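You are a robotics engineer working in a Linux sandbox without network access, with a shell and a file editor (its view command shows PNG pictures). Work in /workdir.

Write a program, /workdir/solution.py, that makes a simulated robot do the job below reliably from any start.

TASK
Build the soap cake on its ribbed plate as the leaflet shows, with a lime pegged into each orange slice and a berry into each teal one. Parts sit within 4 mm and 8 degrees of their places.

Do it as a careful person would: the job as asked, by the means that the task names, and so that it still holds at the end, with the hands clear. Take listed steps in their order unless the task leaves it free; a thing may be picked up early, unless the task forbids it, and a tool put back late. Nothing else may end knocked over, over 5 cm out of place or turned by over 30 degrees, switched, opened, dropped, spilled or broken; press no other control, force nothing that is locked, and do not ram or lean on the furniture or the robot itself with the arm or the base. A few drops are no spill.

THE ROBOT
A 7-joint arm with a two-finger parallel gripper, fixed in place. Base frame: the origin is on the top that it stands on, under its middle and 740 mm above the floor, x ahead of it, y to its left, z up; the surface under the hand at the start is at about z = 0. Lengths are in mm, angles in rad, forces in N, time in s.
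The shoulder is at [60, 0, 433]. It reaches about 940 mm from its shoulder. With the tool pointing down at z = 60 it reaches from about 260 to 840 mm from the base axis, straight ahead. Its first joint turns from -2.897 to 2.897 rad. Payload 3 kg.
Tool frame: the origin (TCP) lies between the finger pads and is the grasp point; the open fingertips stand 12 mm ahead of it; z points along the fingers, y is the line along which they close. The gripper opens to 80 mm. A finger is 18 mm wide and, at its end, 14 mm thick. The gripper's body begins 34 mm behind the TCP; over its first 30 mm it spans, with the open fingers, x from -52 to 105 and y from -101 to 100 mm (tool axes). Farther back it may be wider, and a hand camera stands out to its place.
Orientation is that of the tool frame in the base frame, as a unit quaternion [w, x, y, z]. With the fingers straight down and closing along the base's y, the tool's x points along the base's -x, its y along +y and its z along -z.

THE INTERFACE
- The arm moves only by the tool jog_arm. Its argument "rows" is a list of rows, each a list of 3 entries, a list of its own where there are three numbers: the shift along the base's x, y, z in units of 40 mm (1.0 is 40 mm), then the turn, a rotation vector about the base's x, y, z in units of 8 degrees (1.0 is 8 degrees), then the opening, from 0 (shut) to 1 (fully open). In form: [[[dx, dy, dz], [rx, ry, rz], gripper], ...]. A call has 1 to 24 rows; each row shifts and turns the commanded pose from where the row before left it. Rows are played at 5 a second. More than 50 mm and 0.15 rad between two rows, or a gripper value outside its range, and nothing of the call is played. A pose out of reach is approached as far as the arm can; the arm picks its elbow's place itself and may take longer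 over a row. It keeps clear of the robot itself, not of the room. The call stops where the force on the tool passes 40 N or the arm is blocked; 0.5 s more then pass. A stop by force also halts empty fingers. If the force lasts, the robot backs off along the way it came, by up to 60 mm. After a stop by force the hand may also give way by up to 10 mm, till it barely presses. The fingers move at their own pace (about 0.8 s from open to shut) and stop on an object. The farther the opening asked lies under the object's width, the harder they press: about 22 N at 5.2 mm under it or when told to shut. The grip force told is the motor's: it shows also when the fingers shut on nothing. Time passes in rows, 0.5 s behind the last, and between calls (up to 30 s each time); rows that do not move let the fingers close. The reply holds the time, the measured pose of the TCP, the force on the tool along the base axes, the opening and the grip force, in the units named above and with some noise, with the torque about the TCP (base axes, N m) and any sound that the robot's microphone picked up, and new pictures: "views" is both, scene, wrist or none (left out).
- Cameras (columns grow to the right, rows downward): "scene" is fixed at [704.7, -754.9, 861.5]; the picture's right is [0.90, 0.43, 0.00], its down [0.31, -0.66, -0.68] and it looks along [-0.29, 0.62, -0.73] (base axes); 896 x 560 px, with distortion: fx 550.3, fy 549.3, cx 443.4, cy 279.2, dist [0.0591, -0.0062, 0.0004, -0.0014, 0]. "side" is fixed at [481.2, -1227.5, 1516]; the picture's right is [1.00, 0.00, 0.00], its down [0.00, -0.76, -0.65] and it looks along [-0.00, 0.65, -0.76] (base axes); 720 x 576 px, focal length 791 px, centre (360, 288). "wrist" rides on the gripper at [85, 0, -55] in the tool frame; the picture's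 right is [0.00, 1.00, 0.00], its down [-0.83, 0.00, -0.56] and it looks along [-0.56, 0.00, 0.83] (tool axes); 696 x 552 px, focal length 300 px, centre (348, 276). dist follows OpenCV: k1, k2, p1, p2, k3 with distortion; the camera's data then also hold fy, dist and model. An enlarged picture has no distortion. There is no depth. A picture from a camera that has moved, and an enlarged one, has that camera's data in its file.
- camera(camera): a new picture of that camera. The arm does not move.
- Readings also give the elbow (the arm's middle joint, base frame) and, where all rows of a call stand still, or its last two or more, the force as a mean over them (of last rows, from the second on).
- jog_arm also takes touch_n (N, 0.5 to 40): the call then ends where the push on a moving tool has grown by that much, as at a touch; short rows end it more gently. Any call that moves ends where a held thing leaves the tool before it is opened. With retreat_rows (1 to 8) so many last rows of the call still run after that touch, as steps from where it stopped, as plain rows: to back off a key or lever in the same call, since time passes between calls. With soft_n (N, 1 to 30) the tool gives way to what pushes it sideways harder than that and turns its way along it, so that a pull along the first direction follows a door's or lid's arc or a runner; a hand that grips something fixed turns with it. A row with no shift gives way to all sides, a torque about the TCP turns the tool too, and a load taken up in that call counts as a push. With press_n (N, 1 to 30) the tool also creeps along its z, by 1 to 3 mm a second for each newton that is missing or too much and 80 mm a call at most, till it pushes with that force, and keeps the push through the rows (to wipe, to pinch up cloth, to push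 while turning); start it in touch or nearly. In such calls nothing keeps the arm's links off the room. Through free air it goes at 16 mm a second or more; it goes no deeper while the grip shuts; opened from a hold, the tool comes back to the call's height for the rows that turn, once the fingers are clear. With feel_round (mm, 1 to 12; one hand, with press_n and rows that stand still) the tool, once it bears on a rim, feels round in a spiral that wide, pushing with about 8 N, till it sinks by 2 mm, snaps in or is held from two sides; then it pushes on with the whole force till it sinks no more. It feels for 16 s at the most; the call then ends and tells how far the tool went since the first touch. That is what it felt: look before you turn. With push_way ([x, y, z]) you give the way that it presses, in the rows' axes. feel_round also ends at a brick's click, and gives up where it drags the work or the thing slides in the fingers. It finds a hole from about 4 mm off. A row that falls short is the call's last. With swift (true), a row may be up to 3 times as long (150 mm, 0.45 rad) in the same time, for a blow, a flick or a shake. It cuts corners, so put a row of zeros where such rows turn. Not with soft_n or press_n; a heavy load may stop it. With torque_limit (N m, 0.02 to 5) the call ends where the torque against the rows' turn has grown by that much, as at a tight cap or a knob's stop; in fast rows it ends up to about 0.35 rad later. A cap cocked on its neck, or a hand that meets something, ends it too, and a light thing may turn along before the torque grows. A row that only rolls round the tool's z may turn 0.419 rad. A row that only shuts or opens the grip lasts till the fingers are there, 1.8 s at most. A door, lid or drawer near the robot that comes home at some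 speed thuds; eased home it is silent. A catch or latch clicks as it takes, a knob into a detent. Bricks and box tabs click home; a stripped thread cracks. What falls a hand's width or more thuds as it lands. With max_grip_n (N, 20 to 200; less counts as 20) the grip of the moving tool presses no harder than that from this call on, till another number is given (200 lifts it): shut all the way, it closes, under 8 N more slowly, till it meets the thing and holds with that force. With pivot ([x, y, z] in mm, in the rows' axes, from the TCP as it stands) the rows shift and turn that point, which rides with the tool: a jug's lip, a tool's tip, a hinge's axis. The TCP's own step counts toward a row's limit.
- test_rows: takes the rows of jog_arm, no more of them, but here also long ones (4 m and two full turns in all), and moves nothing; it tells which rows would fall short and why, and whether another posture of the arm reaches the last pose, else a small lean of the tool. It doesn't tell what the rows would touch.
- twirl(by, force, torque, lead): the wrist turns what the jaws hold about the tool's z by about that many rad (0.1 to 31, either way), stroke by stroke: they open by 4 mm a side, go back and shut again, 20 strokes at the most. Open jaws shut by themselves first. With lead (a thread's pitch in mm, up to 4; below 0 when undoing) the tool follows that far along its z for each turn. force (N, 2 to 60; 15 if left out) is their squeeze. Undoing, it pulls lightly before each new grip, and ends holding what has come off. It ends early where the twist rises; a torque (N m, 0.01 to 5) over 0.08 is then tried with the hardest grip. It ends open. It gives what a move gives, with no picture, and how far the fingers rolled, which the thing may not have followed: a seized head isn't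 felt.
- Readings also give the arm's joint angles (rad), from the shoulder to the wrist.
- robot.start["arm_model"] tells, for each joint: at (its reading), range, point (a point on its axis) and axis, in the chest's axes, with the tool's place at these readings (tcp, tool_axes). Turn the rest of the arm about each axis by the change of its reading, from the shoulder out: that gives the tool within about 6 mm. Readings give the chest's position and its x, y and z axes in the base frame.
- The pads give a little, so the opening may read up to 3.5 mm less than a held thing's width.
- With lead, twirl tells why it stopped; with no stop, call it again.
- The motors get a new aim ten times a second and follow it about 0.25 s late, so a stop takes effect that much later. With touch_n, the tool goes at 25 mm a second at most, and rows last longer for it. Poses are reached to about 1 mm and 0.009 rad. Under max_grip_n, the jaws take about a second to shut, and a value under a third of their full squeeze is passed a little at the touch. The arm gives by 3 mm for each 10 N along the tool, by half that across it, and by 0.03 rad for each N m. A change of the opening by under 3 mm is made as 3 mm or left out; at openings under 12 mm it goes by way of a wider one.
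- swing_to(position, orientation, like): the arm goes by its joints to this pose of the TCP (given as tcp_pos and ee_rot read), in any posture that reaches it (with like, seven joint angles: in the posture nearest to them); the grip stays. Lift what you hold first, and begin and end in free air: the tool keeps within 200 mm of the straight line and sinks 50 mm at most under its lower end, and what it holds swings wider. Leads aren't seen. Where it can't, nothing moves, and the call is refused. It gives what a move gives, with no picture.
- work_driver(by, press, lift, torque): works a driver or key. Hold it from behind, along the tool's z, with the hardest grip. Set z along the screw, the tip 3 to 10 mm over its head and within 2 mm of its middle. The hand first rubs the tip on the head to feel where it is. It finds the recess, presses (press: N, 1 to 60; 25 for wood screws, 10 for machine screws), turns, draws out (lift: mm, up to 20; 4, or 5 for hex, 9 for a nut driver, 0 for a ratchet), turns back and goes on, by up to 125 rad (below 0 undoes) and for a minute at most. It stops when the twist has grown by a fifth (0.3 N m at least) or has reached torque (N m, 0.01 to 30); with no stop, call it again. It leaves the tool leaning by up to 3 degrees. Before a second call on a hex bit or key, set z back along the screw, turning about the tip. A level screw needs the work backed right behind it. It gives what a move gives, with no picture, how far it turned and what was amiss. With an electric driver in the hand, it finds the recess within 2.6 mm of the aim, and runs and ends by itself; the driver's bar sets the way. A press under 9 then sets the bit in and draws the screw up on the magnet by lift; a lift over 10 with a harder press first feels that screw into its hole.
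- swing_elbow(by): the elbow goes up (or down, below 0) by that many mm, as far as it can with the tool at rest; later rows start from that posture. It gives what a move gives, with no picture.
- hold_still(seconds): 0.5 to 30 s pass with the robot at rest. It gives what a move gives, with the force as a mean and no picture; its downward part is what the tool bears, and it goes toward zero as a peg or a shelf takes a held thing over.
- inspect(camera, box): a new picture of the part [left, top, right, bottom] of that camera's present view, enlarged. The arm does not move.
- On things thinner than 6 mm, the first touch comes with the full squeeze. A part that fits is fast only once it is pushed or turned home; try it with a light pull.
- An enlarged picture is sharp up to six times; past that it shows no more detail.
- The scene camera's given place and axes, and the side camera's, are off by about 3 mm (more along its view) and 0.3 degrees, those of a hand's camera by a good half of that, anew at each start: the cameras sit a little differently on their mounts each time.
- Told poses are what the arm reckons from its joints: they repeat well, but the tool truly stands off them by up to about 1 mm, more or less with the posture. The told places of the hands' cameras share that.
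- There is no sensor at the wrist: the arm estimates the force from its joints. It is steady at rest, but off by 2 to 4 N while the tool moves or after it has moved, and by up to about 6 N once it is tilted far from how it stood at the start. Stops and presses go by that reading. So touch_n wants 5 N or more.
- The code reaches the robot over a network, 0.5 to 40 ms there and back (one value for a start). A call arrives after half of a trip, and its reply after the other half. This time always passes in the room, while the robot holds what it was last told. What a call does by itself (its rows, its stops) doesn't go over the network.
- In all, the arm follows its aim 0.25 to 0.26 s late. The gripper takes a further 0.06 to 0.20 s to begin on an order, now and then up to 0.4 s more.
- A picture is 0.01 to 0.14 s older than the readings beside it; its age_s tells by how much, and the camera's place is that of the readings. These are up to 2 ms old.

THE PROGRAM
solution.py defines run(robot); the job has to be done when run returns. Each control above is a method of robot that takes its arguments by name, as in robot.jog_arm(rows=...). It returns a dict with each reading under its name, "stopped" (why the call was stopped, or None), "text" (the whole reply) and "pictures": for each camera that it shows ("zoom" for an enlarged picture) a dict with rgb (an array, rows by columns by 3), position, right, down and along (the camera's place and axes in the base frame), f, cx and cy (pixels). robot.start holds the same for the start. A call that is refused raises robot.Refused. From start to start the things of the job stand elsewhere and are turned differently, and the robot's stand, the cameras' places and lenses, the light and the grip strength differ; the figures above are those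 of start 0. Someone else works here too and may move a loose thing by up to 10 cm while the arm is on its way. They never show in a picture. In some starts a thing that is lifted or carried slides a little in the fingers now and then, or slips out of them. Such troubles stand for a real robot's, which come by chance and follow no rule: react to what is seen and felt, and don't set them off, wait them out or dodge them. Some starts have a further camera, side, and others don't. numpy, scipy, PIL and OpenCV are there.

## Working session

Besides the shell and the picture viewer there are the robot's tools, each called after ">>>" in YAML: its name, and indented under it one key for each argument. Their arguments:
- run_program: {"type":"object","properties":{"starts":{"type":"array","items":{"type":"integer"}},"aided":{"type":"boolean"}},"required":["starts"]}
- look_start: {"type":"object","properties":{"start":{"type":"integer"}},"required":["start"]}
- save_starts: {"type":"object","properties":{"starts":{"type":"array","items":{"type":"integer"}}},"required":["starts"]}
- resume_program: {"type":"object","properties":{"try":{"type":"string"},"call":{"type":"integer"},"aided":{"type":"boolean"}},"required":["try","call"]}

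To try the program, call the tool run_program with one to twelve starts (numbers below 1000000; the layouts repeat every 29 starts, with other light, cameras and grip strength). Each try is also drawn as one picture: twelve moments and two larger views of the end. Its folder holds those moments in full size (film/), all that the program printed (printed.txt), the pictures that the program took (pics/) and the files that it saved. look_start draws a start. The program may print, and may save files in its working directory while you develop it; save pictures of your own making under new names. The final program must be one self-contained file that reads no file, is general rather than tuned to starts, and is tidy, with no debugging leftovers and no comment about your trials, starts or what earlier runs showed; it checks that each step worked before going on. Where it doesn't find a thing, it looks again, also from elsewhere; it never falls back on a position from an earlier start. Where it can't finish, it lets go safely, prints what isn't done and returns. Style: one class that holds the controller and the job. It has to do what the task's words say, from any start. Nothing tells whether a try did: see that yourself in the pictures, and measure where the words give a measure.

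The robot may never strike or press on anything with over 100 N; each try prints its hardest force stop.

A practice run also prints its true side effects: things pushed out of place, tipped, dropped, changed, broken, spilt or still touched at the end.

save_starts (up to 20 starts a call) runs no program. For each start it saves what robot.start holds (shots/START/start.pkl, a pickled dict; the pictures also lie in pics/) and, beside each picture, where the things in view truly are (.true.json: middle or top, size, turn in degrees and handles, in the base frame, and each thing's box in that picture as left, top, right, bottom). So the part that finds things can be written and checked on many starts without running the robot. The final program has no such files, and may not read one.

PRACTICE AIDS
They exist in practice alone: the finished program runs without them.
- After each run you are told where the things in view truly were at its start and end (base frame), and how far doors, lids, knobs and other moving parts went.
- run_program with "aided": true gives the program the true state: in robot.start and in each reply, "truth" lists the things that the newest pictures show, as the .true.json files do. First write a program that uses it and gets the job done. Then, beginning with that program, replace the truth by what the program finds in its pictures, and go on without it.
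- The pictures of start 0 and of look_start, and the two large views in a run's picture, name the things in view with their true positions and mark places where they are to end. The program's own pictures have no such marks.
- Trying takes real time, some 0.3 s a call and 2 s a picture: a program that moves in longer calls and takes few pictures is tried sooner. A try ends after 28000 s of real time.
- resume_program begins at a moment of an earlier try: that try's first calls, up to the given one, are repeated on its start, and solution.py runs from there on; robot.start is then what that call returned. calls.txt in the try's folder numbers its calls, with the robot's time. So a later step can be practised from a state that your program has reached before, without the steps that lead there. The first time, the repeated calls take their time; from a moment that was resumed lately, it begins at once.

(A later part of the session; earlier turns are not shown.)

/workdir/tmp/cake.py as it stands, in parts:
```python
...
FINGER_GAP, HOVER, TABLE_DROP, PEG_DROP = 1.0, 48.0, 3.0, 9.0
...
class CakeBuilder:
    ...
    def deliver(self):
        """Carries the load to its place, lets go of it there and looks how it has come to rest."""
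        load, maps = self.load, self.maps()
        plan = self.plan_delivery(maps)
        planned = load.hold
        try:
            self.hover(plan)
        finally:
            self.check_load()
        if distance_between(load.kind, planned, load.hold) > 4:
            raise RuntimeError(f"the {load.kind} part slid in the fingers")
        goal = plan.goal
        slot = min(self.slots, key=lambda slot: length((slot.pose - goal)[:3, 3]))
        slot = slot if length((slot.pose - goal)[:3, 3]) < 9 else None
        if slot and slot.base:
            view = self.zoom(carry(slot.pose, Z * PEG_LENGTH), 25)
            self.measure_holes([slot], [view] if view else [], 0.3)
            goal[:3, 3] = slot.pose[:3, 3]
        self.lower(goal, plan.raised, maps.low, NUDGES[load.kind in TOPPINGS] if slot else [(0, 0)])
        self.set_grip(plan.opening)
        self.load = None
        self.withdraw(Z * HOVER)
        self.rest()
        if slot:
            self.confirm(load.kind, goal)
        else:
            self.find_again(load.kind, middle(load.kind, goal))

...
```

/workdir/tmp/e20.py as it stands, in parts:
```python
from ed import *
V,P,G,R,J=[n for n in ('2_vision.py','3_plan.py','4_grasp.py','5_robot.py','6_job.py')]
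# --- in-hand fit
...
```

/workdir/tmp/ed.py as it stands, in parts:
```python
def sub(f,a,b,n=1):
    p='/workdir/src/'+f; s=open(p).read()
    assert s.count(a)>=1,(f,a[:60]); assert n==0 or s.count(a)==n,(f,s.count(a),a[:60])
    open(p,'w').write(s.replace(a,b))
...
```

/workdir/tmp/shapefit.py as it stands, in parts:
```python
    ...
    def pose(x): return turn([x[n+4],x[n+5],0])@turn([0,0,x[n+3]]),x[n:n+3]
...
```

View /workdir/tmp/m0.png

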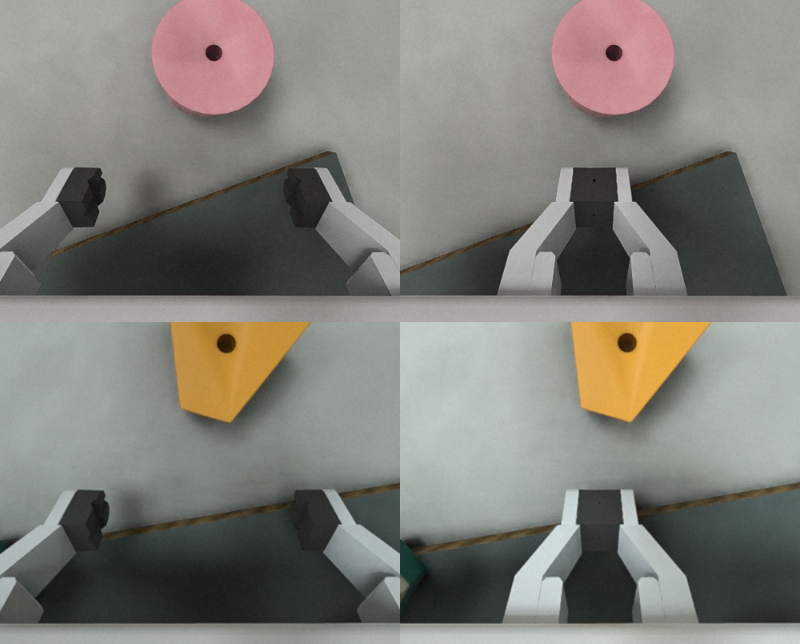

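```bash
cd /workdir && python tmp/lg.py 056 278 -a 1085 1135 | cut -c1-190; grep "PICK lime \[1\|rec lime \[1[5-8]\|###" runs/056_start285/log.txt | cut -c1-170 | head -40; grep -h "passed its limit" -B3 -A1 runs/0[45]*_start*/log.txt | grep "descend\|passed" | cut -c1-140
```

```text
 1098 fit inspect lime #158 d [-0.1 0.2 -0.5] r [ 0.9 -0.4 0.2] sup 0.83
 1098 fit inspect lime #159 d [-0.1 -0. -0.3] r [ 0.2 0.2 -0. ] sup 0.93
 1098 fit inspect lime #160 d [-0.1 -0.1 -0.5] r [-0.8 0.4 -0.2] sup 0.90
 1098 fit inspect lime #161 d [-0.1 -0. -0.2] r [-0.2 -1.5 -0. ] sup 0.83
 1098 fit inspect berry #162 d [ 0.6 0. -1.1] r [1.1 0. 0.2] sup 0.84
 1098 fit inspect berry #163 d [ 0.5 0. -1. ] r [-0.4 -1.2 -2.6] sup 0.91
 1098 fit inspect berry #164 d [ 0.3 0.1 -1. ] r [-0.4 0.2 1.8] sup 0.89
 1098 fit inspect berry #165 d [-0.2 -0.4 -0.5] r [0.3 1.4 2.1] sup 0.90
 1098 hole measure_holes #166 [-0.1 -0.1 -1. ]
 1098 PICK cream [ 404.5 -129.2 30.3] t0 h1 cost 0.6 w32/58 [ 405. -130. 34.] lean 8 cam 8 sl -0 -> [268. 189. 70.] t0 l8 5s #167 call 796
 1107 fit reach_for cream #168 d [ 0.1 0.4 -0. ] r [-0. 0. 0.6] sup 0.97
 1115 descend to -0.0 short -0.3 err [-0.3 -0. ] 0.5deg F [-1.1 0.6 -0.4]
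 1116 closed 30.7 21.6
 1120 fit check_load cream #169 d [-0. 0.2 -0.2] r [ 0.1 -0.2 0. ] sup 0.69
 1124 fit check_load cream #170 d [ 0.1 0.1 -0.1] r [-0. -0.2 -0. ] sup 0.71
 1124 hole measure_holes #171 [-0.2 0.5 0. ]
 1129 descend [269. 190. 95.] lean 8 cam 8 sl 0 to 2.1 short 1.7 err [-0.3 0.1] 0.3deg F [-1. 0.1 -0.1]
 1129 stopped jog_arm stopped in row 1: the force on the tool passed its limit at 40 N (the readings are from after the stop); the commanded pose is now the measured one 
 1133 fit confirm cream #172 d [-2.3 1.4 0.5] r [ 0.7 0.4 -2.7] sup 0.86
 1133 INSPECT
   118   rec lime [165.6  -6.1  26.3] t0 h15 sup 1.05 n3 #13
   153 ### Setback: not found yet: teal.
   553 ### Setback: the fingers missed the core part.
   708 PICK lime [165.6  -6.1  26.3] t0 h15 cost 72.9 w47/55 [174.  -6.  42.] lean 35 cam -35 sl -0 way [100.   0.] -> [202. 404.   9.] t0 l35 55s #110 call 567
   763   rec lime [165.5 -12.2  26.3] t0 h21 sup 1.07 n3 #112
   763 PICK lime [165.5 -12.2  26.3] t0 h21 cost 72.8 w47/55 [173. -11.  42.] lean 35 cam -35 sl 0 way [76.  7.] -> [202. 544.   9.] t0 l35 33s #113 call 591
   815   rec lime [166.1 -20.   26.2] t0 h-154 sup 1.08 n3 #115
   815 PICK lime [166.1 -20.   26.2] t0 h-154 cost 79.0 w47/55 [174. -19.  42.] lean 35 cam -35 sl 0 way [100.   9.] -> [202. 544.   9.] t0 l35 50s #116 call 615
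   867   rec lime [166.4 -20.8  26.5] t0 h28 sup 1.06 n3 #118
   867 PICK lime [166.4 -20.8  26.5] t0 h28 cost 79.1 w47/55 [174. -20.  42.] lean 35 cam -35 sl 0 way [99. 12.] -> [202. 544.   9.] t0 l35 52s #119 call 638
   919   rec lime [166.2 -20.8  26.3] t0 h-152 sup 1.06 n3 #121
   919 ### Setback: the push did not turn the lime.
   919 PICK lime [166.2 -20.8  26.3] t0 h-152 cost 83.1 w47/55 [174. -20.  42.] lean 35 cam -35 sl -0 way [100.  12.] -> [202. 544.   9.] t0 l35 25s #122 call 661
   970   rec lime [166.4 -21.   26.2] t0 h-152 sup 1.06 n3 #124
   970 PICK lime [166.4 -21.   26.2] t0 h-152 cost 84.0 w47/53 [174. -20.  42.] lean 35 cam -35 sl -0 way [99. 13.] -> [202. 544.   9.] t0 l35 19s #125 call 684
  1020   rec lime [166.4 -21.1  26.4] t0 h29 sup 1.07 n3 #127
  1020 ### Setback: the push did not turn the lime.
  1020 PICK lime [166.4 -21.1  26.4] t0 h29 cost 89.8 w47/57 [171. -21.  47.] lean 58 cam 58 sl -0 way [50.  2.] -> [202. 474.   9.] t0 l58 22s #128 call 707
  1074   rec lime [166.5 -20.7  26.4] t0 h29 sup 1.07 n3 #130
  1074 ### Setback: the push did not turn the lime.
  1074 PICK lime [166.5 -20.7  26.4] t0 h29 cost 91.6 w47/55 [175. -20.  42.] lean 35 cam -35 sl -0 way [100.   4.] -> [202. 544.   9.] t0 l35 19s #131 call 731
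  1124   rec lime [166.5 -21.   26.4] t0 h-151 sup 1.07 n3 #133
  1124 ### Setback: the push did not turn the lime.
  1124 PICK lime [166.5 -21.   26.4] t0 h-151 cost 93.7 w47/57 [171. -21.  47.] lean 58 cam 58 sl -0 way [50.  2.] -> [202. 474.   9.] t0 l58 20s #134 call 754
  1180   rec lime [166.4 -20.8  26.2] t0 h-151 sup 1.07 n3 #136
  1180 ### Setback: the push did not turn the lime.
  1210   rec lime [166.3 -20.9  26.3] t0 h29 sup 1.07 n3 #138
  1210 ### Setback: no grasp for any lime part.
  1210 PICK lime [166.3 -20.9  26.3] t0 h29 cost 78.9 w47/55 [174. -20.  42.] lean 35 cam -35 sl -0 way [75. 11.] -> [202. 544.   9.] t0 l35 19s #139 call 788
  1262   rec lime [166.3 -20.9  26.2] t0 h33 sup 1.07 n3 #141
  1262 PICK lime [166.3 -20.9  26.2] t0 h33 cost 84.9 w47/55 [174. -20.  42.] lean 35 cam -35 sl 0 way [100.  11.] -> [202. 544.   9.] t0 l35 19s #142 call 811
  1313   rec lime [166.4 -20.9  26.3] t0 h33 sup 1.07 n3 #144
  1313 ### Setback: the push did not turn the lime.
  1313 PICK lime [166.4 -20.9  26.3] t0 h33 cost 88.9 w47/55 [174. -20.  42.] lean 35 cam -35 sl 0 way [100.  11.] -> [202. 544.   9.] t0 l35 19s #145 call 834
  1364   rec lime [166.4 -20.9  26.5] t0 h33 sup 1.06 n3 #147
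  1364 ### Setback: the push did not turn the lime.
  1392   rec lime [166.6 -20.7  26.5] t0 h-147 sup 1.07 n3 #149
  1392 ### Setback: no grasp for any lime part.
  1392 PICK lime [166.6 -20.7  26.5] t0 h-147 cost 80.2 w47/73 [174. -19.  43.] lean 35 cam -35 sl 0 way [74. 16.] -> [202. 544.   9.] t0 l35 19s #150 call 867
  1444   rec lime [166.4 -20.8  26.2] t0 h33 sup 1.07 n3 #152
  1174   stopped jog_arm stopped in row 10: the force on the tool passed its limit at 40 N (the readings are from after the stop); the comma
  1176   descend [466.  29.  79.] lean 16 cam 16 sl 0 to 1.0 short 0.1 err [-0.2 -0. ] 0.3deg F [ 0.6  0.8 -0.1] STOP
  1037   stopped jog_arm stopped in row 10: the force on the tool passed its limit at 40 N (the readings are from after the stop); the comma
  1040   descend [ 268. -310.   96.] lean 7 cam 7 sl 0 to 0.7 short 1.4 err [-0.3 -0.2] 0.3deg F [ 0.9 -1.4  0. ] STOP
  1129   descend [269. 190.  95.] lean 8 cam 8 sl 0 to 2.1 short 1.7 err [-0.3  0.1] 0.3deg F [-1.   0.1 -0.1] 
  1129   stopped jog_arm stopped in row 1: the force on the tool passed its limit at 40 N (the readings are from after the stop); the comman
```

```bash
cd /workdir && python tmp/lg.py 056 278 -a 1133 1160 | cut -c1-190; python tmp/st.py 056 278#171 278#172 278#181
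```

```text
 1133 fit confirm cream #172 d [-2.3 1.4 0.5] r [ 0.7 0.4 -2.7] sup 0.86
 1133 INSPECT
 1138 REFUSED swing_to it found no way there; nothing moved [1.27, -0.18, -0.62, 2.94, -0.52, 0.46, -1.6] [1.93, -0.26, -1.41, 2.96, -0.88, 0.3, -2.94]
 1140 REFUSED swing_to it found no way there; nothing moved [1.57, -0.21, -0.97, 2.95, -0.66, 0.38, -2.3] [1.93, -0.26, -1.41, 2.96, -0.88, 0.3, -2.94]
 1141 REFUSED swing_to it found no way there; nothing moved [1.78, -0.25, -1.22, 2.95, -0.81, 0.36, -2.6] [1.93, -0.26, -1.41, 2.96, -0.88, 0.3, -2.94]
 1142 REFUSED swing_to it found no way there; nothing moved [1.83, -0.24, -1.29, 2.96, -0.82, 0.32, -2.78] [1.93, -0.26, -1.41, 2.96, -0.88, 0.3, -2.94]
 1149 fit inspect lime #173 d [ 0. -0.3 0.6] r [-0.6 1.2 -0.2] sup 0.90
 1149 fit inspect lime #174 d [ 0.1 -0. 0.4] r [ 0.2 -0.4 -0.2] sup 0.87
 1149 fit inspect lime #175 d [-0. 0.1 0.3] r [ 0.4 -0.2 0.2] sup 0.84
 1149 fit inspect lime #176 d [-0.4 0. 0.2] r [-0.2 1. 0. ] sup 0.85
 1149 fit inspect berry #177 d [-0. -0. 0.2] r [-0.6 -0.1 2.2] sup 0.89
 1149 fit inspect berry #178 d [-0.3 0.1 -0.1] r [-0.2 1.5 2.8] sup 0.88
 1149 fit inspect berry #179 d [0.1 0. 0.4] r [-0.2 0.2 -0.5] sup 0.91
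 1149 fit inspect berry #180 d [0.1 0. 0.2] r [-0.7 -1.5 2.5] sup 0.87
 1149 fit inspect cream #181 d [-0.3 -0.7 -0.1] r [0.2 1.3 1.1] sup 0.92
 1149 ### The cake is complete.
```

View /workdir/tmp/m0.png

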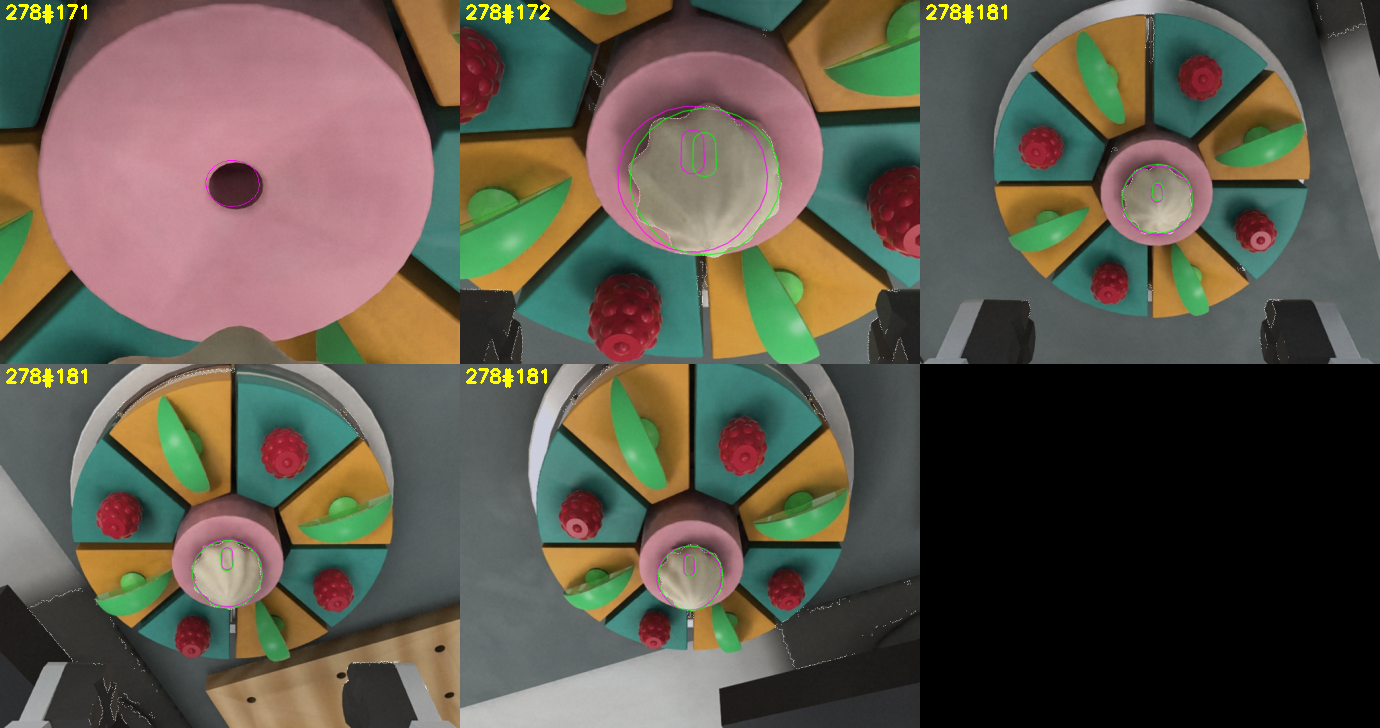

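```bash
cd /workdir && cat tmp/dev_tip.py tmp/dev_stroke.py | cut -c1-260; ls runs | grep "start\(24\|53\|82\|111\|140\|169\|198\|227\|256\|285\)$" | tr '\n' ' '; ls runs | sed 's/_start.*//' | uniq -c | tr '\n' ' ' | tr -s ' '
```

```text
"""lays an orange slice (or the core) down in an awkward way first, then lets the program right it"""
import sys,os,re; sys.path.insert(0,'/workdir/tmp')
import dev_run,numpy as np
def run(robot):
    s=int(re.search(r'start(\d+)',os.getcwd())[1]); mode=s%4
    def prepare(b,c,log):
        b.survey(); k='core' if mode==3 else 'orange'
        rests={0:[c.RESTS[k][-1]],1:[c.RESTS[k][1],c.turn(c.Y,np.pi)],2:[c.RESTS[k][-1]],3:[c.RESTS[k][1]]}[mode]
        part=min(b.known(k),key=lambda p:c.tilt(p.pose)*1000+c.length(p.pose[:2,3]))
        for rest in rests:
            maps=b.maps([part]); plan=c.best_pick(maps,k,part.pose,c.resting_goals(k,rest,c.free_spots(maps)))
            if not plan:
                b.pick(part,b.plan_set_aside(part,maps)); b.deliver(); part=b.parts[-1]
                maps=b.maps([part]); plan=c.best_pick(maps,k,part.pose,c.resting_goals(k,rest,c.free_spots(maps)))
            log('PREP'); b.pick(part,plan); b.deliver(); part=b.parts[-1]
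        others=[p for p in b.known(k) if p is not part]
        for p in others:
            b.forget(p)
            for piece in c.SHAPES[k]: c.paint(b.furniture,c.carry(p.pose,piece))
        keep=[sl for sl in b.slots if sl.kind==k][:1]
        for p in c.besides(b.parts,[part]):
            for piece in c.SHAPES[p.kind]: c.paint(b.furniture,c.carry(p.pose,piece))
        b.parts=[part]; b.slots=keep
    dev_run.run(robot,prepare=prepare,limit=900)
import sys; sys.path.insert(0,'/workdir/tmp')
import numpy as np, cv2
from cake import *
def setup(robot):
    b=CakeBuilder.__new__(CakeBuilder); b.robot=robot; b.reading=robot.hold_still(seconds=0.5); b.command=b.reading['width']; b.gains=1.0; b.correction=np.eye(4)
    r=robot.camera(camera='wrist'); robot.start['pictures']=r['pictures']; b.mount=np.linalg.inv(b.tool)@make_view(r['pictures']['wrist']).told
    ims=[]
    def shot(tag):
        v=b.zoom(np.array([167,-6,25.]),45); im=cv2.resize(v.image,(330,262),interpolation=cv2.INTER_AREA); cv2.putText(im,tag,(5,18),0,0.6,(255,255,0),2); ims.append(im)
        S=np.zeros((262*((len(ims)+3)//4),330*4,3),np.uint8)
        for k,i in enumerate(ims): S[k//4*262:k//4*262+262,k%4*330:k%4*330+330]=i
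        cv2.imwrite('sheet.png',S[...,::-1])
    return b,shot
def run(robot):
    b,shot=setup(robot)
    T=b.tool; T=shift([178.5,-10.4,41.8])@turn(Z,-9*DEG)@shift(-T[:3,3])@T
    b.glide(T,1); print(b.tool[:3,3],b.reading['stopped'],b.tool[:3,1]); shot('turned')
    for d in (24,28,32,36,40,44,48):
        b.glide(shift(d*np.array([0.1,1,0]))@T,1.5,touch_n=8); shot(str(d))
010_start24 012_start24 015_start24 027_start24 034_start198 035_start111 035_start198 035_start24 035_start53 035_start82 036_start111 036_start198 036_start24 036_start53 036_start82 037_start53 038_start53 039_start53 040_start111 040_start24 040_start53 040_start82 041_start111 041_start140 041_start198 041_start53 042_start53 043_start53 045_start227 051_start256 053_start285 056_start285  1 003 1 004 1 005 1 006 1 007 1 008 1 009 2 010 1 011 12 012 4 013 3 014 12 015 3 016 12 017 1 018 1 019 1 020 1 021 12 022 12 023 12 024 12 025 12 026 2 027 1 028 12 029 12 030 12 031 1 032 1 033 12 034 5 035 5 036 1 037 1 038 1 039 4 040 7 041 1 042 1 043 12 044 12 045 5 046 12 047 1 048 9 049 12 050 12 051 12 052 12 053 1 054 1 055 12 056 1 057 1 058 
```

```bash
cd /workdir && for d in runs/04[89]_start* runs/04[0-3]_start*; do s=${d##*start}; if [ $((s%29)) = 24 ] && [ -f $d/log.txt ]; then echo "$d: $(grep "PICK lime \[1[5-9]\|###" $d/log.txt | sed 's/.*PICK lime \(\[[^]]*\]\) t\([0-9]*\) \(h[-0-9]*\) cost [0-9.]* \(w[0-9]*\).*lean \([0-9]*\) cam \([-0-9]*\).*/\1\3 \4 c\6;/; s/.*### \(Setback: \)\?\(.\{22\}\).*/\2;/' | head -9 | tr -d '\n' | tr -s ' ' | cut -c1-330)"; fi; done
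```

```text
runs/040_start111: [166.8 -6.3 25.2]h15 w44 c58;[167.1 -11.6 25.4]h24 w44 c-35; 248 ### Setback: no grasp. 265 ### Setback: no grasp. 282 ### Setback: no grasp. 282 ### The cake is complete.
runs/040_start24: [166.1 -5.8 25.6]h15 w44 c-35;[167. -12.3 25.8]h19 w44 c57;[167. -16.2 25.7]h28 w44 c-35;[168.1 -21.2 25.6]h33 w28 c55; 306 ### The cake is complete.
runs/040_start53: [166.7 -5.9 25.1]h-165 w44 c57;[166.6 -10.7 25.6]h-158 w44 c-35; 224 ### Setback: no grasp. 240 ### Setback: no grasp. 258 ### Setback: no grasp. 258 ### The cake is complete.
runs/040_start82: [166.4 -6.4 26.1]h-165 w44 c58;[166.7 -10.3 26.2]h25 w44 c-35;[168. -17.5 26.6]h34 w28 c55; 295 ### The cake is complete.
runs/041_start111: [166.6 -6.4 25.2]h-165 w44 c-35; 181 ### Setback: no grasp. 216 ### Setback: no grasp. 216 ### The cake is complete.
runs/041_start140: [166.6 -5.8 25.3]h15 w44 c-35;[166.5 -11.4 25. ]h20 w44 c-35;[167.5 -18.1 25.3]h-152 w44 c-35;[168.4 -22.5 25. ]h-148 w44 c58; 297 ### Setback: no grasp. 303 ### Setback: no grasp. 309 ### Setback: no grasp. 309 ### The cake is complete.
runs/041_start198: [166.2 -6.1 25.6]h-165 w44 c-35;[167.2 -12.7 26.3]h20 w44 c-35;[167.8 -19.6 26.2]h25 w44 c-35;[169.3 -25.5 26.3]h31 w44 c-35;[170.1 -29.2 25.9]h38 w22 c53; 335 ### The cake is complete.
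runs/041_start53: [166.9 -6.5 25.6]h-165 w44 c-35;[166.7 -13.6 25.7]h20 w44 c-35;[166.9 -21.2 25.6]h26 w44 c-35;[168.2 -28.2 25.7]h32 w28 c53;the fingers missed the; 310 ### Setback: no grasp. 310 ### The cake is complete.
```

```bash
cd /workdir && python - <<'E'
import sys; sys.path.insert(0,'tmp')
from ed import *
sub('6_job.py','''            goal[:3, 3] = slot.pose[:3, 3]
''','''            goal[:3, 3] = slot.pose[:3, 3]
            # Fingertips that end close over the cake get more room; the peg slides the rest of the way.
            plan.raised += FINGER_GAP * (0 < plan.raised < 4)
''')
E
sh tmp/build.sh; python tmp/lint.py; cp tmp/cake.py solution.py; cp solution.py tmp/final_059.py
```

```text
unused ['__init__', 'run']
1914 lines
```

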